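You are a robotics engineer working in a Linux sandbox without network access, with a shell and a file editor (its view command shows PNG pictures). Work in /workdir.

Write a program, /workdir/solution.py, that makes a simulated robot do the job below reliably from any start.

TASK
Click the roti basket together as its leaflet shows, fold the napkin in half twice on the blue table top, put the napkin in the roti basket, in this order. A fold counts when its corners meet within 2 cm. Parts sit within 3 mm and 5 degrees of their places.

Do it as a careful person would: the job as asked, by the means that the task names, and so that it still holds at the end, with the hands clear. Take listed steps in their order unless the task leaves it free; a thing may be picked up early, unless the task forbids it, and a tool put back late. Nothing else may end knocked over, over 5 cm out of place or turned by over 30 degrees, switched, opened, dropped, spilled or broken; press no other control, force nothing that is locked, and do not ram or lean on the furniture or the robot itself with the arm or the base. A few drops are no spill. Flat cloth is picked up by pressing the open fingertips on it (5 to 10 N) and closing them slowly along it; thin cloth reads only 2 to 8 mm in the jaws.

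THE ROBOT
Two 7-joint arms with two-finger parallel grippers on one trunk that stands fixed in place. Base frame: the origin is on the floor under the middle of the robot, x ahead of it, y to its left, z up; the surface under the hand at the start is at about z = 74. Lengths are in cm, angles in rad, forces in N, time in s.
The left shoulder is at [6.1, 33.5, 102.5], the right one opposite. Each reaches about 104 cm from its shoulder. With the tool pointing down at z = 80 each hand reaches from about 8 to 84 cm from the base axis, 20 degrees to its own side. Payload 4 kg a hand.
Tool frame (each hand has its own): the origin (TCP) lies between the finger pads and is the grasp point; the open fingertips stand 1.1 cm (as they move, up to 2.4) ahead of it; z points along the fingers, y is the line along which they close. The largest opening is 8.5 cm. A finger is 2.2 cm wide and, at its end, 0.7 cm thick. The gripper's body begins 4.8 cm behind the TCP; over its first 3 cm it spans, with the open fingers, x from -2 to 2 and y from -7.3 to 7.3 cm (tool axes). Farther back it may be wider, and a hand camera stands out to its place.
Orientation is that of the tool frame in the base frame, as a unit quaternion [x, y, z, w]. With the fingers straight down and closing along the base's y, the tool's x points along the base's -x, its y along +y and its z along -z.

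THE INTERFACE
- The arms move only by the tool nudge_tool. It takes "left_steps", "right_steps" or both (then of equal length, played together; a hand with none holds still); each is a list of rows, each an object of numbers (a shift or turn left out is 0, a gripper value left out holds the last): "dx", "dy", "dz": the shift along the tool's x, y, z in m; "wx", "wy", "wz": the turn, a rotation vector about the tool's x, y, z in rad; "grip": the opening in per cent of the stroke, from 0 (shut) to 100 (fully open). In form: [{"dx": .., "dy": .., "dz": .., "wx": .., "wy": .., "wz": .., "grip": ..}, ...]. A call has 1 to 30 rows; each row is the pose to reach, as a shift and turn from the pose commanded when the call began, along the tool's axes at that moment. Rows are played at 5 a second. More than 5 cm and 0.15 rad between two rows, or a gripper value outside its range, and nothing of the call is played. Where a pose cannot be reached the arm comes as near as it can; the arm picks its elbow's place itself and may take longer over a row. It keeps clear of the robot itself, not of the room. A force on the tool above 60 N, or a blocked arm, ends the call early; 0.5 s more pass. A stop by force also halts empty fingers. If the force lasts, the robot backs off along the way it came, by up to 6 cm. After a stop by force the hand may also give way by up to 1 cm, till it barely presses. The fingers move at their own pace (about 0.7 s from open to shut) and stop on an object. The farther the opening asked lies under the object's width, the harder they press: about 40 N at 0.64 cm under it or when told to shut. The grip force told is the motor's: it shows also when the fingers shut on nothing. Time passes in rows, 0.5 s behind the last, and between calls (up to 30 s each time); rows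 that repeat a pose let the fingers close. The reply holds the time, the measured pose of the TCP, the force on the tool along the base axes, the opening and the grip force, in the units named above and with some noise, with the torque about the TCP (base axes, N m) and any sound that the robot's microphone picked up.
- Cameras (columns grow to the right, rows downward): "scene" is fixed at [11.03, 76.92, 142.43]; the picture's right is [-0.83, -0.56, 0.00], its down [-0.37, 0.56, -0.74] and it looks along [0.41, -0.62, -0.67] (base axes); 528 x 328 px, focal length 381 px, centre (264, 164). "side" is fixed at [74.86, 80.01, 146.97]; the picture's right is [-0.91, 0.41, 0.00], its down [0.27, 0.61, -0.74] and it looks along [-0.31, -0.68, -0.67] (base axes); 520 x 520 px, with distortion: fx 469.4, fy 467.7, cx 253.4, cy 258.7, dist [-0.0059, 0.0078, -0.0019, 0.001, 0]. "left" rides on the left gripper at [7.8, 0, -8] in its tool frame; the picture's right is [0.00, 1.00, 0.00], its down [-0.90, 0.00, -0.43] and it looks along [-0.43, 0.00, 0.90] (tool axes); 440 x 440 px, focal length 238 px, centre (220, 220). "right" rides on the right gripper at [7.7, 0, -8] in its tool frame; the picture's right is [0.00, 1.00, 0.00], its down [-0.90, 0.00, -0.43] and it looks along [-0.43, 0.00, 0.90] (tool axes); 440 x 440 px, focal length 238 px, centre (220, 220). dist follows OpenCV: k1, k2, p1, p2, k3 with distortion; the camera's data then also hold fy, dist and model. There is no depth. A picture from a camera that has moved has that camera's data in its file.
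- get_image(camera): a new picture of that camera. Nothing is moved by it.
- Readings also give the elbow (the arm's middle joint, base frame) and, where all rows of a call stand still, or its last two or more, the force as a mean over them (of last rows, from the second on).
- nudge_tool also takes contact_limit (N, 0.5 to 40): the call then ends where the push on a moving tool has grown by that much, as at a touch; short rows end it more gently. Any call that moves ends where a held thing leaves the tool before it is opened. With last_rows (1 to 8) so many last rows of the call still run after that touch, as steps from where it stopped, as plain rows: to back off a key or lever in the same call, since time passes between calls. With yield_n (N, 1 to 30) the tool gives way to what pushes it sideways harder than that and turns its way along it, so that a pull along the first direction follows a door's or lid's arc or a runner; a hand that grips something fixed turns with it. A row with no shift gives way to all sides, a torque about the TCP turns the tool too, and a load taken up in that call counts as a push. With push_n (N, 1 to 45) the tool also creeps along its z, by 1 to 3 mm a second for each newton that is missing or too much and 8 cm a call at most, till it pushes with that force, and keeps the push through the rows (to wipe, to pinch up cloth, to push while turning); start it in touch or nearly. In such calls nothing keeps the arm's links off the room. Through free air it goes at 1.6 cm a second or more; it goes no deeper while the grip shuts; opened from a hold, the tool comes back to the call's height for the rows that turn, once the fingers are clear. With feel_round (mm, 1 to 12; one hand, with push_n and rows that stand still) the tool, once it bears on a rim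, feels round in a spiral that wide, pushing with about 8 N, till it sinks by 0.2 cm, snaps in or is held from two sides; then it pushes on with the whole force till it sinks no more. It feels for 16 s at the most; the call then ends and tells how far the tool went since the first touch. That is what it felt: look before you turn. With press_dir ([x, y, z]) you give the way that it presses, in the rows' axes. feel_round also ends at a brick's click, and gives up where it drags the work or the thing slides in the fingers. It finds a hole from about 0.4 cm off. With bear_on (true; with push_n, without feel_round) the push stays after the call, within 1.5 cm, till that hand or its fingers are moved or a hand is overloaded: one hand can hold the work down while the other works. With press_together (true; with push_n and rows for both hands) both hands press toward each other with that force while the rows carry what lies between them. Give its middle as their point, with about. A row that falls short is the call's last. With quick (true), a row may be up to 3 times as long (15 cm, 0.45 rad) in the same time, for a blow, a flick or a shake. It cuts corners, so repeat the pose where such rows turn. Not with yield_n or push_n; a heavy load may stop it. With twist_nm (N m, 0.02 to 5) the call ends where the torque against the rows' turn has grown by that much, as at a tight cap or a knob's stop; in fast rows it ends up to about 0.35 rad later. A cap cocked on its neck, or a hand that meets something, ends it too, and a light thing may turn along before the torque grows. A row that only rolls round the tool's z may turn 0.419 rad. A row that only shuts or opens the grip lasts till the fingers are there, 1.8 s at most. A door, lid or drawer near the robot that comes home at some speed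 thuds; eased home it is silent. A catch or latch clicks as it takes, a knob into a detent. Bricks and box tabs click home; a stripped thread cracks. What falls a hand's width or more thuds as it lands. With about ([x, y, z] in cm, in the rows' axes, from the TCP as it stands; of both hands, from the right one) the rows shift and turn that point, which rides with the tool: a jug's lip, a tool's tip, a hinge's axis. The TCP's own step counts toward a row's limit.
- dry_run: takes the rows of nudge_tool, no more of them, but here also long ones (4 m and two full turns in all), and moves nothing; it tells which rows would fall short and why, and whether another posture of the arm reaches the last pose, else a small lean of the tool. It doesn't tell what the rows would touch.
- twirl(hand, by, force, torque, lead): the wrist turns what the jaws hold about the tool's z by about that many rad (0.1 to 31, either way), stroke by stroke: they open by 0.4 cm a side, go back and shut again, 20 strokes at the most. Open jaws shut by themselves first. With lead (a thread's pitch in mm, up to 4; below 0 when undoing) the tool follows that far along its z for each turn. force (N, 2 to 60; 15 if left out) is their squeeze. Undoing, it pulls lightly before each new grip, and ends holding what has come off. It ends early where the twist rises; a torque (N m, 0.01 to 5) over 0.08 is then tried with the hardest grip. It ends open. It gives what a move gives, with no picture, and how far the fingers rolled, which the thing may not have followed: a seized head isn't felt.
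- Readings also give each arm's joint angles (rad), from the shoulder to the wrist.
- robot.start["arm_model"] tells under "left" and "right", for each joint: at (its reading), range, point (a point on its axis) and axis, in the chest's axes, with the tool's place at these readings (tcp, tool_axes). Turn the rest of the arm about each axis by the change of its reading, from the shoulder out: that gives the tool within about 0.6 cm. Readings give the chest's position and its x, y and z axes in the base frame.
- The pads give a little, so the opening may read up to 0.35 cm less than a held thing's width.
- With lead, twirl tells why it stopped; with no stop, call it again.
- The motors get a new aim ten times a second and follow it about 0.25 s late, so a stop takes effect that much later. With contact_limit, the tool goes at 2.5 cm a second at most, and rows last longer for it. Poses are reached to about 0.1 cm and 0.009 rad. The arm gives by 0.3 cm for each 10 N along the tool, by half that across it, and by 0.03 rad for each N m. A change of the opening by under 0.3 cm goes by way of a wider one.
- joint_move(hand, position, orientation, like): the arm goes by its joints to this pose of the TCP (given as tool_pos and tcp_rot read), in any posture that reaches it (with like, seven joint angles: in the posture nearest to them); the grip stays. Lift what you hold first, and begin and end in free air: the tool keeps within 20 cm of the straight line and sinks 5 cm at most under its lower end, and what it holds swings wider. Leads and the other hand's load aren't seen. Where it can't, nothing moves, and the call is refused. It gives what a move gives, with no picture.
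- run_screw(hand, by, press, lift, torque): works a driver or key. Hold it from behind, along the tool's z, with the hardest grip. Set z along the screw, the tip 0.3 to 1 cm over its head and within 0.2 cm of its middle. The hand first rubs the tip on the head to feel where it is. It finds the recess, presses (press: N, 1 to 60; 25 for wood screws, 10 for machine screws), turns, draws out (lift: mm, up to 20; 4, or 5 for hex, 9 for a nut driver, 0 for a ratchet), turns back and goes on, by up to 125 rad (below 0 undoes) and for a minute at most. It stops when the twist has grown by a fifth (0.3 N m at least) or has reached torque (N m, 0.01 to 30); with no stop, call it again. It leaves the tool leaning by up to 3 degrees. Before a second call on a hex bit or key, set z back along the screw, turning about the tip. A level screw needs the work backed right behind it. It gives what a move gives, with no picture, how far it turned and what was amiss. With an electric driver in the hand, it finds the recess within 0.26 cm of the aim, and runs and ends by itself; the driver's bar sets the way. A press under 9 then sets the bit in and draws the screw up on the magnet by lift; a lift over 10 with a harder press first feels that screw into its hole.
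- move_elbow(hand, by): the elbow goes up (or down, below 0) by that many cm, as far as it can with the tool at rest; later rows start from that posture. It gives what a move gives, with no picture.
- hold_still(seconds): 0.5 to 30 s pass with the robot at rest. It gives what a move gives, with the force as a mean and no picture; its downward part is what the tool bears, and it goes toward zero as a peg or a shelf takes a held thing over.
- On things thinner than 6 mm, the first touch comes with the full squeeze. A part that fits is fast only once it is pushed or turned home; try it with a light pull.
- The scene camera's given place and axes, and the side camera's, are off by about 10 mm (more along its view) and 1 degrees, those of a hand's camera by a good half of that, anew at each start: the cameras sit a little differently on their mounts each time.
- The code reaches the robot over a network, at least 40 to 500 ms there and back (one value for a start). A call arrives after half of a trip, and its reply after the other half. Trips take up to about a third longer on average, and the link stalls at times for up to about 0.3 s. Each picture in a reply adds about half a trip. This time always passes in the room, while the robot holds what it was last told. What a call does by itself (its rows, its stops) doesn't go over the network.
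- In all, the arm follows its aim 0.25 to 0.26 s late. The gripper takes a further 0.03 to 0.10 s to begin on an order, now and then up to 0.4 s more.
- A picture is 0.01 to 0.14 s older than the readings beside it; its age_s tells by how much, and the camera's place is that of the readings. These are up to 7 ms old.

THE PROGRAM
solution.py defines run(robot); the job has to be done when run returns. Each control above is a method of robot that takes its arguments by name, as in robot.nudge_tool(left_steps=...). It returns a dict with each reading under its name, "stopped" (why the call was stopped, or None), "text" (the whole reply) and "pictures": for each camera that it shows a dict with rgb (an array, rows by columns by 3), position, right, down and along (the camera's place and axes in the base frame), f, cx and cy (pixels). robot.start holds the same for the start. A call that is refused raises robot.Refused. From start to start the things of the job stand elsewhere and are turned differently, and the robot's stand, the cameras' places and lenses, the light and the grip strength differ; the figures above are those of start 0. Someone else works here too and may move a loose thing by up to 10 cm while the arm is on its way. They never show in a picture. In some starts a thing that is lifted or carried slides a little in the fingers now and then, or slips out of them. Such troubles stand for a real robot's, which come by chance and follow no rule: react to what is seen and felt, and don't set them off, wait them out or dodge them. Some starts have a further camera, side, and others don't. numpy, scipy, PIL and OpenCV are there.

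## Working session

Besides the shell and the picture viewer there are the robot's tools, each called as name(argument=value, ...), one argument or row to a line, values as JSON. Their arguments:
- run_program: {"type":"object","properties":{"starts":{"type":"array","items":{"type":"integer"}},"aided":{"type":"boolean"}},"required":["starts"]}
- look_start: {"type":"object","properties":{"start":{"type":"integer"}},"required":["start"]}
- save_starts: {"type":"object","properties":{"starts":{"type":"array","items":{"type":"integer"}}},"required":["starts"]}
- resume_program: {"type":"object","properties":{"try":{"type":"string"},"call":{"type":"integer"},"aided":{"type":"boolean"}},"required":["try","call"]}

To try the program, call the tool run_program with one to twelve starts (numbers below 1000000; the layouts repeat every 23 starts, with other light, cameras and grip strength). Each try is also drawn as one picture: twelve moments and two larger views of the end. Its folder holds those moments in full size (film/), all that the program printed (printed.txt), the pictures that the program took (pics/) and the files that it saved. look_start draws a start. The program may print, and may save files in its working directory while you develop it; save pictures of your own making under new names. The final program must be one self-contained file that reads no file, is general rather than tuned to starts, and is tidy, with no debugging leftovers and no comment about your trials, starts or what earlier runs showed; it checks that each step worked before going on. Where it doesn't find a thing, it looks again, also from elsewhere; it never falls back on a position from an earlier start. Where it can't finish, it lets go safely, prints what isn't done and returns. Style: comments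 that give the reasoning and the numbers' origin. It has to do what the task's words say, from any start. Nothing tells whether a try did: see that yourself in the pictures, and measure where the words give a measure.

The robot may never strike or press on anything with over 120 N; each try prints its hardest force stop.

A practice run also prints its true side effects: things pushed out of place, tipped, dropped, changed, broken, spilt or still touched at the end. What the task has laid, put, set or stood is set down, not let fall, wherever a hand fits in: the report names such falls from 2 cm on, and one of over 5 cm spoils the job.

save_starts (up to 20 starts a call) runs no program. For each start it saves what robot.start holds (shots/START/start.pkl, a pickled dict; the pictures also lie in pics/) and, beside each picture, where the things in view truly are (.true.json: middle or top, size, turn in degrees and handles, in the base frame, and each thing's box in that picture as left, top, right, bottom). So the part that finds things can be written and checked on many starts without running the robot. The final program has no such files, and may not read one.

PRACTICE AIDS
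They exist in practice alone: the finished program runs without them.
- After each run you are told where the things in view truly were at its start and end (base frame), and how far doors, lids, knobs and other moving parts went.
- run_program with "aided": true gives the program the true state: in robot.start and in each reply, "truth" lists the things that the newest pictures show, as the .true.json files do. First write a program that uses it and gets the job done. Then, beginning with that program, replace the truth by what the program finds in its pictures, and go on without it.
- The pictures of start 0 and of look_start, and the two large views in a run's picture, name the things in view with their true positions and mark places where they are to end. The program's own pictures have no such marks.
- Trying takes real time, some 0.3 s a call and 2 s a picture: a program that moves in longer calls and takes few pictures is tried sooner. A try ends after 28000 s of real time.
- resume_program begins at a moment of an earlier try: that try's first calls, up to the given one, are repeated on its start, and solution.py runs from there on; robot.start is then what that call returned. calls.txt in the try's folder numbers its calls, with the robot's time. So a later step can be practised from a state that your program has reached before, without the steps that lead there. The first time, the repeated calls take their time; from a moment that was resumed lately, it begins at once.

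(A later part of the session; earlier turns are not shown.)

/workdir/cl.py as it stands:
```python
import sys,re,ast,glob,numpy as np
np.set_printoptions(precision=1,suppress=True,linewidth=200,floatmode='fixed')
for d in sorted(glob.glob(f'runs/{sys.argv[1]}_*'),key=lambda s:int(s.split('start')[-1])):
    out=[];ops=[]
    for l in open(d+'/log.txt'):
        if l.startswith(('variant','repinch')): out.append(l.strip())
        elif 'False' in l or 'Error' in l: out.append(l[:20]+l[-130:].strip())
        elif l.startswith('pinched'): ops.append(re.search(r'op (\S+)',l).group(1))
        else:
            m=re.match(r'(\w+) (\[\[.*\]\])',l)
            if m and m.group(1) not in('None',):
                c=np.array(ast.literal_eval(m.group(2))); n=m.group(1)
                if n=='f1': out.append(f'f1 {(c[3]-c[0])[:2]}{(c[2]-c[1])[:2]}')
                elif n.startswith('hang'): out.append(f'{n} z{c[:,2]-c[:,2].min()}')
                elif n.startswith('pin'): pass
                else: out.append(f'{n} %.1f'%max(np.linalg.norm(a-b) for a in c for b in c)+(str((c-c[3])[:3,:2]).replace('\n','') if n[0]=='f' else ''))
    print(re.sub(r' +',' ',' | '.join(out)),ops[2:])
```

run_program(
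  starts=[0,23,46,69,92,115,138,161,184,207,230,253],
  aided=true,
)

```text
start 0: the program ran to its end; ended at 212 s after 68 calls; force stops 0; side effects: none; picture: runs/018_start0/film.png
truly, at the start (base frame, cm): roti basket middle [57.6, -37.9, 76.2], turned -93.0 degrees; steam grid middle [49.2, 22.5, 74.8], turned 91.0 degrees; steam grid middle [48.7, 42.1, 74.8], turned 159.0 degrees; basket handle middle [68.0, 33.8, 77.2], turned -90.0 degrees; rim trim middle [43.7, -29.8, 74.6], turned -89.0 degrees; basket handle middle [68.0, 26.8, 77.2], turned -90.0 degrees; rim trim middle [74.8, -32.1, 74.6], turned -77.0 degrees; napkin middle [57.6, -2.8, 74.0], its own corners [[41.2, 12.2, 74.1], [42.6, -18.0, 74.1], [73.0, -17.3, 74.2], [71.6, 13.0, 74.1]], 100% lying open; blue table top top [70.0, -6.7, 74.0], turned -90.0 degrees; roti basket top [57.6, -37.9, 75.2], turned -93.0 degrees; roti basket leaflet middle [86.2, 4.4, 87.3], turned -90.0 degrees
truly, at the end (base frame, cm): roti basket middle [57.6, -37.9, 76.2], turned -93.0 degrees; steam grid middle [49.2, 22.5, 74.8], turned 91.0 degrees; steam grid middle [48.7, 42.1, 74.8], turned 159.0 degrees; basket handle middle [68.0, 33.8, 77.2], turned -90.0 degrees; rim trim middle [43.7, -29.8, 74.6], turned -89.0 degrees; basket handle middle [68.0, 26.8, 77.2], turned -90.0 degrees; rim trim middle [74.8, -32.1, 74.6], turned -77.0 degrees; napkin middle [48.9, -3.4, 75.0], its own corners [[42.9, 9.7, 74.1], [46.1, 5.5, 75.2], [58.6, 1.1, 74.4], [58.8, -0.4, 74.7]], 35% lying open; blue table top top [70.0, -6.7, 74.0], turned -90.0 degrees; roti basket top [57.6, -37.9, 75.2], turned -93.0 degrees; roti basket leaflet middle [86.2, 4.4, 87.3], turned -90.0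 degrees

start 23: the program ran to its end; ended at 185 s after 68 calls; force stops 0; side effects: none; picture: runs/018_start23/film.png
truly, at the start (base frame, cm): roti basket middle [57.6, -37.9, 76.2], turned -93.0 degrees; steam grid middle [49.2, 22.5, 74.8], turned 91.0 degrees; steam grid middle [48.7, 42.1, 74.8], turned 159.0 degrees; basket handle middle [68.0, 33.8, 77.2], turned -90.0 degrees; rim trim middle [43.7, -29.8, 74.6], turned -89.0 degrees; basket handle middle [68.0, 26.8, 77.2], turned -90.0 degrees; rim trim middle [74.8, -32.1, 74.6], turned -77.0 degrees; napkin middle [57.6, -2.8, 74.0], its own corners [[41.2, 12.2, 74.1], [42.6, -18.0, 74.1], [73.0, -17.3, 74.2], [71.6, 13.0, 74.1]], 100% lying open; blue table top top [70.0, -6.7, 74.0], turned -90.0 degrees; roti basket top [57.6, -37.9, 75.2], turned -93.0 degrees; roti basket leaflet middle [86.2, 4.4, 87.3], turned -90.0 degrees
truly, at the end (base frame, cm): roti basket middle [57.6, -37.9, 76.2], turned -93.0 degrees; steam grid middle [49.2, 22.5, 74.8], turned 91.0 degrees; steam grid middle [48.7, 42.1, 74.8], turned 159.0 degrees; basket handle middle [68.0, 33.8, 77.2], turned -90.0 degrees; rim trim middle [43.7, -29.8, 74.6], turned -89.0 degrees; basket handle middle [68.0, 26.8, 77.2], turned -90.0 degrees; rim trim middle [74.8, -32.1, 74.6], turned -77.0 degrees; napkin middle [50.5, -0.7, 75.2], its own corners [[48.7, 10.0, 74.1], [49.4, 5.2, 74.3], [59.6, 2.2, 74.1], [57.1, 4.5, 74.1]], 31% lying open; blue table top top [70.0, -6.7, 74.0], turned -90.0 degrees; roti basket top [57.6, -37.9, 75.2], turned -93.0 degrees; roti basket leaflet middle [86.2, 4.4, 87.3], turned -90.0 degrees

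start 46: the program ran to its end; ended at 190 s after 68 calls; force stops 0; side effects: none; picture: runs/018_start46/film.png
truly, at the start (base frame, cm): roti basket middle [57.6, -37.9, 76.2], turned -93.0 degrees; steam grid middle [49.2, 22.5, 74.8], turned 91.0 degrees; steam grid middle [48.7, 42.1, 74.8], turned 159.0 degrees; basket handle middle [68.0, 33.8, 77.2], turned -90.0 degrees; rim trim middle [43.7, -29.8, 74.6], turned -89.0 degrees; basket handle middle [68.0, 26.8, 77.2], turned -90.0 degrees; rim trim middle [74.8, -32.1, 74.6], turned -77.0 degrees; napkin middle [57.6, -2.8, 74.0], its own corners [[41.2, 12.2, 74.1], [42.6, -18.0, 74.1], [73.0, -17.3, 74.2], [71.6, 13.0, 74.1]], 100% lying open; blue table top top [70.0, -6.7, 74.0], turned -90.0 degrees; roti basket top [57.6, -37.9, 75.2], turned -93.0 degrees
truly, at the end (base frame, cm): roti basket middle [57.6, -37.9, 76.2], turned -93.0 degrees; steam grid middle [49.2, 22.5, 74.8], turned 91.0 degrees; steam grid middle [48.7, 42.1, 74.8], turned 159.0 degrees; basket handle middle [68.0, 33.8, 77.2], turned -90.0 degrees; rim trim middle [43.7, -29.8, 74.6], turned -89.0 degrees; basket handle middle [68.0, 26.8, 77.2], turned -90.0 degrees; rim trim middle [74.8, -32.1, 74.6], turned -77.0 degrees; napkin middle [52.4, -3.8, 75.1], its own corners [[44.1, 6.0, 74.1], [58.9, 2.8, 74.1], [60.8, -0.6, 75.0], [53.9, 1.1, 75.9]], 31% lying open; blue table top top [70.0, -6.7, 74.0], turned -90.0 degrees; roti basket top [57.6, -37.9, 75.2], turned -93.0 degrees; roti basket leaflet middle [86.2, 4.4, 87.3], turned -90.0 degrees

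start 69: the program ran to its end; ended at 187 s after 70 calls; force stops 0; side effects: none; picture: runs/018_start69/film.png
truly, at the start (base frame, cm): roti basket middle [57.6, -37.9, 76.2], turned -93.0 degrees; steam grid middle [49.2, 22.5, 74.8], turned 91.0 degrees; steam grid middle [48.7, 42.1, 74.8], turned 159.0 degrees; basket handle middle [68.0, 33.8, 77.2], turned -90.0 degrees; rim trim middle [43.7, -29.8, 74.6], turned -89.0 degrees; basket handle middle [68.0, 26.8, 77.2], turned -90.0 degrees; rim trim middle [74.8, -32.1, 74.6], turned -77.0 degrees; napkin middle [57.6, -2.8, 74.0], its own corners [[41.2, 12.2, 74.1], [42.6, -18.0, 74.1], [73.0, -17.3, 74.2], [71.6, 13.0, 74.1]], 100% lying open; blue table top top [70.0, -6.7, 74.0], turned -90.0 degrees; roti basket top [57.6, -37.9, 75.2], turned -93.0 degrees; roti basket leaflet middle [86.2, 4.4, 87.3], turned -90.0 degrees
truly, at the end (base frame, cm): roti basket middle [57.6, -37.9, 76.2], turned -93.0 degrees; steam grid middle [49.2, 22.5, 74.8], turned 91.0 degrees; steam grid middle [48.7, 42.1, 74.8], turned 159.0 degrees; basket handle middle [68.0, 33.8, 77.2], turned -90.0 degrees; rim trim middle [43.7, -29.8, 74.6], turned -89.0 degrees; basket handle middle [68.0, 26.8, 77.2], turned -90.0 degrees; rim trim middle [74.8, -32.1, 74.6], turned -77.0 degrees; napkin middle [49.9, 6.9, 75.5], its own corners [[37.8, 12.6, 75.0], [47.3, 7.0, 74.1], [57.2, 10.9, 74.0], [51.5, 14.3, 77.6]], 26% lying open; blue table top top [70.0, -6.7, 74.0], turned -90.0 degrees; roti basket top [57.6, -37.9, 75.2], turned -93.0 degrees; roti basket leaflet middle [86.2, 4.4, 87.3], turned -90.0 degrees

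start 92: the program ran to its end; ended at 177 s after 68 calls; force stops 0; side effects: none; picture: runs/018_start92/film.png
truly, at the start (base frame, cm): roti basket middle [57.6, -37.9, 76.2], turned -93.0 degrees; steam grid middle [49.2, 22.5, 74.8], turned 91.0 degrees; steam grid middle [48.7, 42.1, 74.8], turned 159.0 degrees; basket handle middle [68.0, 33.8, 77.2], turned -90.0 degrees; rim trim middle [43.7, -29.8, 74.6], turned -89.0 degrees; basket handle middle [68.0, 26.8, 77.2], turned -90.0 degrees; rim trim middle [74.8, -32.1, 74.6], turned -77.0 degrees; napkin middle [57.6, -2.8, 74.0], its own corners [[41.2, 12.2, 74.1], [42.6, -18.0, 74.1], [73.0, -17.3, 74.2], [71.6, 13.0, 74.1]], 100% lying open; blue table top top [70.0, -6.7, 74.0], turned -90.0 degrees; roti basket top [57.6, -37.9, 75.2], turned -93.0 degrees
truly, at the end (base frame, cm): roti basket middle [57.6, -37.9, 76.2], turned -93.0 degrees; steam grid middle [49.2, 22.5, 74.8], turned 91.0 degrees; steam grid middle [48.7, 42.1, 74.8], turned 159.0 degrees; basket handle middle [68.0, 33.8, 77.2], turned -90.0 degrees; rim trim middle [43.7, -29.8, 74.6], turned -89.0 degrees; basket handle middle [68.0, 26.8, 77.2], turned -90.0 degrees; rim trim middle [74.8, -32.1, 74.6], turned -77.0 degrees; napkin middle [49.9, -1.1, 74.9], its own corners [[56.1, 7.3, 74.2], [56.4, 5.9, 74.1], [56.7, 0.4, 74.1], [56.1, 6.3, 74.3]], 25% lying open; blue table top top [70.0, -6.7, 74.0], turned -90.0 degrees; roti basket top [57.6, -37.9, 75.2], turned -93.0 degrees; roti basket leaflet middle [86.2, 4.4, 87.3], turned -90.0 degrees

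start 115: the program ran to its end; ended at 193 s after 69 calls; force stops 0; side effects: none; picture: runs/018_start115/film.png
truly, at the start (base frame, cm): roti basket middle [57.6, -37.9, 76.2], turned -93.0 degrees; steam grid middle [49.3, 22.5, 74.8], turned 91.0 degrees; steam grid middle [48.8, 42.1, 74.8], turned 159.0 degrees; basket handle middle [68.0, 33.7, 77.2], turned -90.0 degrees; rim trim middle [43.7, -29.9, 74.6], turned -89.0 degrees; basket handle middle [68.0, 26.8, 77.2], turned -90.0 degrees; rim trim middle [74.8, -32.1, 74.6], turned -77.0 degrees; napkin middle [57.6, -2.8, 74.0], its own corners [[41.3, 12.2, 74.1], [42.6, -18.1, 74.1], [73.0, -17.3, 74.2], [71.6, 12.9, 74.1]], 100% lying open; blue table top top [70.0, -6.7, 74.0], turned -90.0 degrees; roti basket top [57.6, -37.9, 75.2], turned -93.0 degrees
truly, at the end (base frame, cm): roti basket middle [57.6, -37.9, 76.2], turned -93.0 degrees; steam grid middle [49.3, 22.5, 74.8], turned 91.0 degrees; steam grid middle [48.8, 42.1, 74.8], turned 159.0 degrees; basket handle middle [68.0, 33.7, 77.2], turned -90.0 degrees; rim trim middle [43.7, -29.9, 74.6], turned -89.0 degrees; basket handle middle [68.0, 26.8, 77.2], turned -90.0 degrees; rim trim middle [74.8, -32.1, 74.6], turned -77.0 degrees; napkin middle [49.2, 4.6, 75.1], its own corners [[44.5, 12.2, 74.1], [51.4, 4.6, 74.0], [60.9, 8.6, 74.2], [55.1, 11.1, 74.2]], 31% lying open; blue table top top [70.0, -6.7, 74.0], turned -90.0 degrees; roti basket top [57.6, -37.9, 75.2], turned -93.0 degrees; roti basket leaflet middle [86.2, 4.3, 87.3], turned -90.0 degrees

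start 138: the program ran to its end; ended at 198 s after 68 calls; force stops 0; side effects: none; picture: runs/018_start138/film.png
truly, at the start (base frame, cm): roti basket middle [57.6, -37.9, 76.2], turned -93.0 degrees; steam grid middle [49.2, 22.5, 74.8], turned 91.0 degrees; steam grid middle [48.7, 42.1, 74.8], turned 159.0 degrees; basket handle middle [68.0, 33.8, 77.2], turned -90.0 degrees; rim trim middle [43.7, -29.8, 74.6], turned -89.0 degrees; basket handle middle [68.0, 26.8, 77.2], turned -90.0 degrees; rim trim middle [74.8, -32.1, 74.6], turned -77.0 degrees; napkin middle [57.6, -2.8, 74.0], its own corners [[41.2, 12.2, 74.1], [42.6, -18.0, 74.1], [73.0, -17.3, 74.2], [71.6, 13.0, 74.1]], 100% lying open; blue table top top [70.0, -6.7, 74.0], turned -90.0 degrees; roti basket top [57.6, -37.9, 75.2], turned -93.0 degrees; roti basket leaflet middle [86.2, 4.4, 87.3], turned -90.0 degrees
truly, at the end (base frame, cm): roti basket middle [57.6, -37.9, 76.2], turned -93.0 degrees; steam grid middle [49.2, 22.5, 74.8], turned 91.0 degrees; steam grid middle [48.7, 42.1, 74.8], turned 159.0 degrees; basket handle middle [68.0, 33.8, 77.2], turned -90.0 degrees; rim trim middle [43.7, -29.8, 74.6], turned -89.0 degrees; basket handle middle [68.0, 26.8, 77.2], turned -90.0 degrees; rim trim middle [74.8, -32.1, 74.6], turned -77.0 degrees; napkin middle [51.1, -5.7, 74.8], its own corners [[57.6, 3.1, 74.1], [57.7, 1.9, 74.1], [59.8, -2.2, 74.1], [57.2, 1.4, 74.3]], 26% lying open; blue table top top [70.0, -6.7, 74.0], turned -90.0 degrees; roti basket top [57.6, -37.9, 75.2], turned -93.0 degrees; roti basket leaflet middle [86.2, 4.4, 87.3], turned -90.0 degrees

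start 161: the program ran to its end; ended at 184 s after 68 calls; force stops 0; side effects: none; picture: runs/018_start161/film.png
truly, at the start (base frame, cm): roti basket middle [57.6, -37.9, 76.2], turned -93.0 degrees; steam grid middle [49.2, 22.5, 74.8], turned 91.0 degrees; steam grid middle [48.7, 42.1, 74.8], turned 159.0 degrees; basket handle middle [68.0, 33.8, 77.2], turned -90.0 degrees; rim trim middle [43.7, -29.8, 74.6], turned -89.0 degrees; basket handle middle [68.0, 26.8, 77.2], turned -90.0 degrees; rim trim middle [74.8, -32.1, 74.6], turned -77.0 degrees; napkin middle [57.6, -2.8, 74.0], its own corners [[41.2, 12.2, 74.1], [42.6, -18.0, 74.1], [73.0, -17.3, 74.2], [71.6, 13.0, 74.1]], 100% lying open; blue table top top [70.0, -6.7, 74.0], turned -90.0 degrees; roti basket top [57.6, -37.9, 75.2], turned -93.0 degrees
truly, at the end (base frame, cm): roti basket middle [57.6, -37.9, 76.2], turned -93.0 degrees; steam grid middle [49.2, 22.5, 74.8], turned 91.0 degrees; steam grid middle [48.7, 42.1, 74.8], turned 159.0 degrees; basket handle middle [68.0, 33.8, 77.2], turned -90.0 degrees; rim trim middle [43.7, -29.8, 74.6], turned -89.0 degrees; basket handle middle [68.0, 26.8, 77.2], turned -90.0 degrees; rim trim middle [74.8, -32.1, 74.6], turned -77.0 degrees; napkin middle [49.6, -2.3, 74.9], its own corners [[48.6, 8.1, 74.1], [48.7, 7.6, 74.1], [56.4, 4.5, 74.1], [51.6, 7.3, 74.3]], 26% lying open; blue table top top [70.0, -6.7, 74.0], turned -90.0 degrees; roti basket top [57.6, -37.9, 75.2], turned -93.0 degrees; roti basket leaflet middle [86.2, 4.4, 87.3], turned -90.0 degrees

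start 184: the program ran to its end; ended at 195 s after 68 calls; force stops 0; side effects: none; picture: runs/018_start184/film.png
truly, at the start (base frame, cm): roti basket middle [57.6, -37.9, 76.2], turned -93.0 degrees; steam grid middle [49.2, 22.5, 74.8], turned 91.0 degrees; steam grid middle [48.7, 42.1, 74.8], turned 159.0 degrees; basket handle middle [68.0, 33.8, 77.2], turned -90.0 degrees; rim trim middle [43.7, -29.8, 74.6], turned -89.0 degrees; basket handle middle [68.0, 26.8, 77.2], turned -90.0 degrees; rim trim middle [74.8, -32.1, 74.6], turned -77.0 degrees; napkin middle [57.6, -2.8, 74.0], its own corners [[41.2, 12.2, 74.1], [42.6, -18.0, 74.1], [73.0, -17.3, 74.2], [71.6, 13.0, 74.1]], 100% lying open; blue table top top [70.0, -6.7, 74.0], turned -90.0 degrees; roti basket top [57.6, -37.9, 75.2], turned -93.0 degrees; roti basket leaflet middle [86.2, 4.4, 87.3], turned -90.0 degrees
truly, at the end (base frame, cm): roti basket middle [57.6, -37.9, 76.2], turned -93.0 degrees; steam grid middle [49.2, 22.5, 74.8], turned 91.0 degrees; steam grid middle [48.7, 42.1, 74.8], turned 159.0 degrees; basket handle middle [68.0, 33.8, 77.2], turned -90.0 degrees; rim trim middle [43.7, -29.8, 74.6], turned -89.0 degrees; basket handle middle [68.0, 26.8, 77.2], turned -90.0 degrees; rim trim middle [74.8, -32.1, 74.6], turned -77.0 degrees; napkin middle [50.7, -3.3, 74.9], its own corners [[43.6, 9.6, 74.1], [54.1, 2.6, 74.1], [60.0, -0.6, 74.2], [56.3, 0.3, 76.9]], 38% lying open; blue table top top [70.0, -6.7, 74.0], turned -90.0 degrees; roti basket top [57.6, -37.9, 75.2], turned -93.0 degrees; roti basket leaflet middle [86.2, 4.4, 87.3], turned -90.0 degrees

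start 207: the program ran to its end; ended at 185 s after 69 calls; force stops 0; side effects: none; picture: runs/018_start207/film.png
truly, at the start (base frame, cm): roti basket middle [57.6, -37.9, 76.2], turned -93.0 degrees; steam grid middle [49.2, 22.5, 74.8], turned 91.0 degrees; steam grid middle [48.7, 42.1, 74.8], turned 159.0 degrees; basket handle middle [68.0, 33.8, 77.2], turned -90.0 degrees; rim trim middle [43.7, -29.8, 74.6], turned -89.0 degrees; basket handle middle [68.0, 26.8, 77.2], turned -90.0 degrees; rim trim middle [74.8, -32.1, 74.6], turned -77.0 degrees; napkin middle [57.6, -2.8, 74.0], its own corners [[41.2, 12.2, 74.1], [42.6, -18.0, 74.1], [73.0, -17.3, 74.2], [71.6, 13.0, 74.1]], 100% lying open; blue table top top [70.0, -6.7, 74.0], turned -90.0 degrees; roti basket top [57.6, -37.9, 75.2], turned -93.0 degrees; roti basket leaflet middle [86.2, 4.4, 87.3], turned -90.0 degrees
truly, at the end (base frame, cm): roti basket middle [57.6, -37.9, 76.2], turned -93.0 degrees; steam grid middle [49.2, 22.5, 74.8], turned 91.0 degrees; steam grid middle [48.7, 42.1, 74.8], turned 159.0 degrees; basket handle middle [68.0, 33.8, 77.2], turned -90.0 degrees; rim trim middle [43.7, -29.8, 74.6], turned -89.0 degrees; basket handle middle [68.0, 26.8, 77.2], turned -90.0 degrees; rim trim middle [74.8, -32.1, 74.6], turned -77.0 degrees; napkin middle [49.4, -0.1, 75.1], its own corners [[42.8, 8.3, 74.1], [50.2, 12.1, 75.1], [56.6, 5.3, 75.1], [55.5, 4.5, 76.0]], 27% lying open; blue table top top [70.0, -6.7, 74.0], turned -90.0 degrees; roti basket top [57.6, -37.9, 75.2], turned -93.0 degrees; roti basket leaflet middle [86.2, 4.4, 87.3], turned -90.0 degrees

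start 230: the program ran to its end; ended at 190 s after 68 calls; force stops 0; side effects: none; picture: runs/018_start230/film.png
truly, at the start (base frame, cm): roti basket middle [57.6, -37.9, 76.2], turned -93.0 degrees; steam grid middle [49.2, 22.5, 74.8], turned 91.0 degrees; steam grid middle [48.7, 42.1, 74.8], turned 159.0 degrees; basket handle middle [68.0, 33.8, 77.2], turned -90.0 degrees; rim trim middle [43.7, -29.8, 74.6], turned -89.0 degrees; basket handle middle [68.0, 26.8, 77.2], turned -90.0 degrees; rim trim middle [74.8, -32.1, 74.6], turned -77.0 degrees; napkin middle [57.6, -2.8, 74.0], its own corners [[41.2, 12.2, 74.1], [42.6, -18.0, 74.1], [73.0, -17.3, 74.2], [71.6, 13.0, 74.1]], 100% lying open; blue table top top [70.0, -6.7, 74.0], turned -90.0 degrees; roti basket top [57.6, -37.9, 75.2], turned -93.0 degrees; roti basket leaflet middle [86.2, 4.4, 87.3], turned -90.0 degrees
truly, at the end (base frame, cm): roti basket middle [57.6, -37.9, 76.2], turned -93.0 degrees; steam grid middle [49.2, 22.5, 74.8], turned 91.0 degrees; steam grid middle [48.7, 42.1, 74.8], turned 159.0 degrees; basket handle middle [68.0, 33.8, 77.2], turned -90.0 degrees; rim trim middle [43.7, -29.8, 74.6], turned -89.0 degrees; basket handle middle [68.0, 26.8, 77.2], turned -90.0 degrees; rim trim middle [74.8, -32.1, 74.6], turned -77.0 degrees; napkin middle [49.0, -3.4, 75.3], its own corners [[41.7, 9.3, 74.1], [47.9, 0.4, 74.1], [57.6, -2.7, 74.1], [53.5, 3.0, 75.1]], 32% lying open; blue table top top [70.0, -6.7, 74.0], turned -90.0 degrees; roti basket top [57.6, -37.9, 75.2], turned -93.0 degrees; roti basket leaflet middle [86.2, 4.4, 87.3], turned -90.0 degrees

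start 253: the program ran to its end; ended at 185 s after 68 calls; force stops 0; side effects: none; picture: runs/018_start253/film.png
truly, at the start (base frame, cm): roti basket middle [57.6, -37.9, 76.2], turned -93.0 degrees; steam grid middle [49.2, 22.5, 74.8], turned 91.0 degrees; steam grid middle [48.7, 42.1, 74.8], turned 159.0 degrees; basket handle middle [68.0, 33.8, 77.2], turned -90.0 degrees; rim trim middle [43.7, -29.8, 74.6], turned -89.0 degrees; basket handle middle [68.0, 26.8, 77.2], turned -90.0 degrees; rim trim middle [74.8, -32.1, 74.6], turned -77.0 degrees; napkin middle [57.6, -2.8, 74.0], its own corners [[41.2, 12.2, 74.1], [42.6, -18.0, 74.1], [73.0, -17.3, 74.2], [71.6, 13.0, 74.1]], 100% lying open; blue table top top [70.0, -6.7, 74.0], turned -90.0 degrees; roti basket top [57.6, -37.9, 75.2], turned -93.0 degrees; roti basket leaflet middle [86.2, 4.4, 87.3], turned -90.0 degrees
truly, at the end (base frame, cm): roti basket middle [57.6, -37.9, 76.2], turned -93.0 degrees; steam grid middle [49.2, 22.5, 74.8], turned 91.0 degrees; steam grid middle [48.7, 42.1, 74.8], turned 159.0 degrees; basket handle middle [68.0, 33.8, 77.2], turned -90.0 degrees; rim trim middle [43.7, -29.8, 74.6], turned -89.0 degrees; basket handle middle [68.0, 26.8, 77.2], turned -90.0 degrees; rim trim middle [74.8, -32.1, 74.6], turned -77.0 degrees; napkin middle [50.3, 2.0, 75.5], its own corners [[44.0, 2.8, 74.1], [46.8, 5.6, 74.1], [59.1, 6.2, 74.1], [55.4, 6.9, 76.7]], 27% lying open; blue table top top [70.0, -6.7, 74.0], turned -90.0 degrees; roti basket top [57.6, -37.9, 75.2], turned -93.0 degrees; roti basket leaflet middle [86.2, 4.4, 87.3], turned -90.0 degrees
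```

```bash
cd /workdir; python cl.py 018 | sed -E 's/\| f3.*\]\] /| /'; python - <<'EOF'
import pickle,numpy as np
for s in (0,23,92,138):
    d=pickle.load(open(f'runs/018_start{s}/pin2.pkl','rb'))['last']; print(s,[d[k] for k in('left_tool_pos','right_tool_pos','left_wrist_force','right_wrist_force','left_grasp_force','right_grasp_force')])
    print([l.strip()[:120] for l in open(f'runs/018_start{s}/log.txt') if l.startswith(('f1','pin2'))])
EOF
```

```text
variant 0 | f1 [-0.4 -0.4][ 0.4 -0.2] | hang2lin0 z[1.5 0.0 3.3 3.4] | laid2lin0 9.4 | laid2brush1 8.0 | dn False r 125.4 [43each, approached as far as the arm can: row 3 (row 3: joint 4 at its end (1 is at the shoulder); short by 0.9 cm and 0.017 rad)'] | dn False l 125.4 [55each, approached as far as the arm can: row 3 (row 3: joint 4 at its end (1 is at the shoulder); short by 0.9 cm and 0.017 rad)'] | laid2tilt2 7.4 | laid2high3 10.9 | f2 11.1[[-7.9 4.7] [-9.8 3.4] [ 0.3 -1.2]] | repinch 0.5 4 0 | hang3steep0 z[0.0 0.2 2.7 4.2] | laid3steep0 11.6 | laid3brush1 17.7 | laid3tilt2 18.9 | ['0.15', '0.17', '0.26']
variant 1 | f1 [-0.7 -0.3][ 0.4 -0.2] | hang2brush0 z[0.0 0.1 2.6 0.2] | laid2brush0 5.2 | dn False r 98.4 [43.each, approached as far as the arm can: row 3 (row 3: joint 4 at its end (1 is at the shoulder); short by 0.8 cm and 0.017 rad)'] | dn False l 98.4 [55.each, approached as far as the arm can: row 3 (row 3: joint 4 at its end (1 is at the shoulder); short by 0.8 cm and 0.017 rad)'] | laid2tilt1 4.4 | laid2high2 6.5 | laid2lin3 5.3 | f2 5.2[[ 1.0 0.6] [-0.1 -0.2] [ 2.9 -4.2]] | repinch 0.0 4 0 | hang3steep0 z[0.0 0.0 6.1 3.7] | laid3steep0 7.6 | laid3brush1 12.9 | laid3tilt2 13.4 | ['0.16', '0.29', '0.18']
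variant 2 | f1 [-0.4 -0.4][ 0.3 -0.4] | hang2tilt0 z[0.0 0.0 1.8 2.1] | dn False r 92.1 [43.each, approached as far as the arm can: row 3 (row 3: joint 4 at its end (1 is at the shoulder); short by 0.7 cm and 0.017 rad)'] | dn False l 92.1 [54.each, approached as far as the arm can: row 3 (row 3: joint 4 at its end (1 is at the shoulder); short by 0.7 cm and 0.017 rad)'] | laid2tilt0 7.1 | laid2high1 8.0 | laid2lin2 11.1 | laid2brush3 12.0 | f2 12.0[[ -7.3 5.3] [-11.9 1.1] [ -1.6 0.9]] | repinch 0.5 4 2 | hang3steep0 z[0.0 0.0 5.1 5.3] | laid3steep0 16.3 | laid3brush1 16.9 | laid3tilt2 17.7 | ['0.22', '0.43', '0.15']
variant 3 | f1 [-0.4 -0.5][ 0.2 -0.3] | hang2high0 z[0.0 0.0 1.8 1.5] | laid2high0 5.7 | laid2lin1 8.6 | laid2brush2 9.9 | dn False r 124.0 [43each, approached as far as the arm can: row 3 (row 3: joint 4 at its end (1 is at the shoulder); short by 0.7 cm and 0.017 rad)'] | dn False l 124.0 [55each, approached as far as the arm can: row 3 (row 3: joint 4 at its end (1 is at the shoulder); short by 0.7 cm and 0.017 rad)'] | laid2tilt3 11.9 | f2 11.7[[-5.6 2.3] [-7.0 3.1] [ 3.7 -1.7]] | repinch 0.5 4 0 | hang3brush0 z[0.0 0.0 1.7 3.0] | laid3brush0 16.5 | laid3tilt1 17.7 | laid3steep2 19.5 | ['0.69', '0.23', '0.49']
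variant 4 | f1 [-0.5 -0.5][ 0.3 -0.4] | hang2lin0 z[0.0 0.2 0.6 0.4] | laid2lin0 1.9 | laid2brush1 2.2 | dn False r 97.2 [43.each, approached as far as the arm can: row 3 (row 3: joint 4 at its end (1 is at the shoulder); short by 0.8 cm and 0.017 rad)'] | dn False l 97.2 [55.each, approached as far as the arm can: row 3 (row 3: joint 4 at its end (1 is at the shoulder); short by 0.8 cm and 0.017 rad)'] | laid2tilt2 1.7 | laid2high3 2.9 | f2 2.8[[ 1.0 0.3] [ 0.2 -0.9] [ 1.5 -2.4]] | repinch 0.0 4 0 | hang3brush0 z[0.0 0.7 2.1 1.5] | laid3brush0 4.3 | laid3tilt1 5.8 | laid3steep2 6.9 | ['0.22', '0.29', '0.34']
variant 5 | f1 [-0.6 -0.4][ 0.3 -0.2] | hang2brush0 z[0.3 0.0 1.1 1.1] | laid2brush0 3.3 | dn False r 96.7 [43.each, approached as far as the arm can: row 3 (row 3: joint 4 at its end (1 is at the shoulder); short by 0.9 cm and 0.017 rad)'] | dn False l 96.7 [55.each, approached as far as the arm can: row 3 (row 3: joint 4 at its end (1 is at the shoulder); short by 0.9 cm and 0.017 rad)'] | laid2tilt1 2.9 | laid2high2 7.0 | laid2lin3 7.7 | f2 7.7[[-5.2 4.1] [-6.9 3.4] [-1.0 -0.3]] | repinch 0.5 4 2 | hang3brush0 z[0.0 0.2 4.8 3.2] | laid3brush0 17.8 | laid3tilt1 19.0 | laid3steep2 16.1 | ['0.25', '0.18', '0.21']
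variant 6 | f1 [-0.6 -0.4][ 0.4 -0.3] | hang2tilt0 z[0.0 0.0 0.6 0.4] | dn False r 90.2 [43.each, approached as far as the arm can: row 3 (row 3: joint 4 at its end (1 is at the shoulder); short by 0.7 cm and 0.017 rad)'] | dn False l 90.2 [54.each, approached as far as the arm can: row 3 (row 3: joint 4 at its end (1 is at the shoulder); short by 0.7 cm and 0.017 rad)'] | laid2tilt0 2.2 | laid2high1 2.9 | laid2lin2 2.8 | laid2brush3 2.9 | f2 2.8[[ 0.8 0.2] [ 0.0 -0.3] [ 1.7 -2.2]] | repinch 0.5 4 0 | hang3tilt0 z[0.0 0.5 3.0 2.3] | laid3tilt0 5.4 | laid3steep1 5.7 | laid3brush2 5.6 | ['0.24', '0.28', '0.3']
variant 7 | f1 [-0.4 -0.5][ 0.2 -0.3] | hang2high0 z[0.0 0.0 1.0 1.0] | laid2high0 2.8 | laid2lin1 2.3 | laid2brush2 2.4 | dn False r 121.6 [43each, approached as far as the arm can: row 3 (row 3: joint 4 at its end (1 is at the shoulder); short by 0.7 cm and 0.017 rad)'] | dn False l 121.6 [54each, approached as far as the arm can: row 3 (row 3: joint 4 at its end (1 is at the shoulder); short by 0.7 cm and 0.017 rad)'] | laid2tilt3 2.5 | f2 2.5[[-0.3 1.5] [-1.8 0.5] [ 0.3 -0.8]] | repinch 0.0 4 0 | hang3tilt0 z[0.0 0.4 2.4 2.3] | laid3tilt0 6.7 | laid3steep1 8.8 | laid3brush2 8.6 | ['0.29', '0.39', '0.36']
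variant 8 | f1 [-0.3 -0.5][ 0.3 -0.4] | hang2lin0 z[0.0 0.0 3.4 3.5] | laid2lin0 7.3 | laid2brush1 9.9 | dn False r 114.1 [43each, approached as far as the arm can: row 3 (row 3: joint 4 at its end (1 is at the shoulder); short by 0.8 cm and 0.017 rad)'] | dn False l 114.1 [54each, approached as far as the arm can: row 3 (row 3: joint 4 at its end (1 is at the shoulder); short by 0.8 cm and 0.017 rad)'] | laid2tilt2 10.3 | laid2high3 10.9 | f2 10.9[[ -7.9 3.5] [-10.6 -2.7] [ -1.1 -0.9]] | repinch 0.5 4 2 | hang3tilt0 z[0.0 0.0 6.6 5.5] | laid3tilt0 19.2 | laid3steep1 17.6 | laid3brush2 19.8 | ['0.25', '0.18', '0.22']
variant 9 | f1 [-0.2 -0.5][ 1.5 -0.3] | hang2brush0 z[0.0 0.0 1.7 4.4] | laid2brush0 16.7 | dn False r 98.5 [43.reach, approached as far as the arm can: row 4 (row 4: joint 4 at its end (1 is at the shoulder); short by 1.2 cm and 0.0 rad)'] | dn False l 98.5 [54.reach, approached as far as the arm can: row 4 (row 4: joint 4 at its end (1 is at the shoulder); short by 1.2 cm and 0.0 rad)'] | laid2tilt1 15.9 | laid2high2 18.4 | laid2lin3 17.7 | f2 17.6[[-14.2 6.9] [ -9.7 -1.3] [ 2.1 0.2]] | repinch 0.5 4 0 | hang3steep0 z[0.0 0.0 3.8 4.1] | laid3steep0 15.9 | laid3brush1 14.9 | laid3tilt2 14.4 | ['0.16', '0.67', '0.52']
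variant 10 | f1 [-0.3 0.3][2.8 0.3] | hang2tilt0 z[0.0 0.2 0.9 0.8] | dn False r 87.9 [42.reach, approached as far as the arm can: row 4 (row 4: joint 4 at its end (1 is at the shoulder); short by 0.5 cm and 0.0 rad)'] | dn False l 87.9 [53.reach, approached as far as the arm can: row 4 (row 4: joint 4 at its end (1 is at the shoulder); short by 0.5 cm and 0.0 rad)'] | laid2tilt0 2.8 | laid2high1 2.1 | laid2lin2 1.9 | laid2brush3 2.0 | f2 1.9[[ 0.1 -0.2] [-1.8 -0.5] [-0.8 -1.7]] | repinch 0.0 4 0 | hang3steep0 z[0.0 0.0 3.7 3.0] | laid3steep0 11.8 | laid3brush1 17.2 | laid3tilt2 19.9 | ['0.44', '0.24', '0.41']
variant 11 | f1 [-0.5 -0.4][ 0.4 -0.2] | hang2high0 z[0.0 0.0 1.9 1.7] | laid2high0 5.3 | laid2lin1 8.4 | laid2brush2 10.9 | dn False r 126.7 [43each, approached as far as the arm can: row 3 (row 3: joint 4 at its end (1 is at the shoulder); short by 0.9 cm and 0.017 rad)'] | dn False l 126.7 [55each, approached as far as the arm can: row 3 (row 3: joint 4 at its end (1 is at the shoulder); short by 0.9 cm and 0.017 rad)'] | laid2tilt3 11.9 | f2 11.9[[-10.4 3.3] [ -8.9 0.7] [ 0.8 -0.5]] | repinch 0.5 4 2 | hang3steep0 z[0.2 0.0 5.1 4.4] | laid3steep0 17.2 | laid3brush1 15.5 | laid3tilt2 15.5 | ['0.46', '0.21', '1.04']
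0 [[55.1, -1.95, 76.64], [43.69, -2.59, 76.56], [-0.2, 1.2, 7.9], [0.1, -0.1, 6.2], 39.5, 39.5]
['f1 [[56.7, 13.6, 74.1], [58.3, -16.7, 74.1], [58.7, -16.9, 74.3], [56.3, 13.2, 74.2]] 75.6 0.53 d [ 0.57  0.49 30.34 30.', 'pin2 [[56.8, 11.9, 74.1], [56.3, -16.4, 74.1], [58.4, -15.1, 74.2], [56.0, 11.5, 74.2]] 76.4 0.48 d [ 0.9   2.47 28.3  2']
23 [[55.06, -2.09, 76.64], [43.73, -2.45, 76.59], [-1.1, 0.5, 10.7], [1.0, -1.2, 10.2], 39.5, 39.8]
['f1 [[57.0, 13.5, 74.1], [58.2, -16.8, 74.1], [58.6, -17.0, 74.3], [56.3, 13.2, 74.2]] 75.6 0.53 d [ 0.77  0.49 30.32 30.', 'pin2 [[57.1, 11.7, 74.1], [56.8, -15.4, 74.1], [58.9, -13.6, 74.3], [56.1, 11.4, 74.2]] 76.2 0.46 d [ 1.05  2.77 27.1  2']
92 [[55.03, -2.11, 76.66], [43.57, -2.53, 76.58], [0.5, -0.8, 8.0], [-0.4, 0.1, 8.0], 45.3, 45.0]
['f1 [[56.8, 13.5, 74.1], [58.1, -16.7, 74.1], [58.4, -17.1, 74.2], [56.3, 13.0, 74.2]] 75.6 0.53 d [ 0.71  0.51 30.23 30.', 'pin2 [[56.8, 11.8, 74.1], [57.2, -15.5, 74.1], [57.9, -15.4, 74.2], [56.2, 11.3, 74.2]] 76.2 0.45 d [ 0.79  0.71 27.3  2']
138 [[54.95, -1.99, 76.64], [43.59, -2.6, 76.56], [-1.1, 1.0, 6.6], [1.3, -0.2, 5.3], 36.1, 36.0]
['f1 [[56.8, 13.5, 74.1], [58.1, -16.7, 74.1], [58.5, -17.0, 74.3], [56.2, 13.1, 74.2]] 75.6 0.53 d [ 0.73  0.54 30.23 30.', 'pin2 [[56.2, 11.8, 74.1], [57.4, -15.4, 74.1], [58.1, -15.4, 74.3], [55.6, 11.4, 74.2]] 76.5 0.45 d [ 0.73  0.73 27.23 2']
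```

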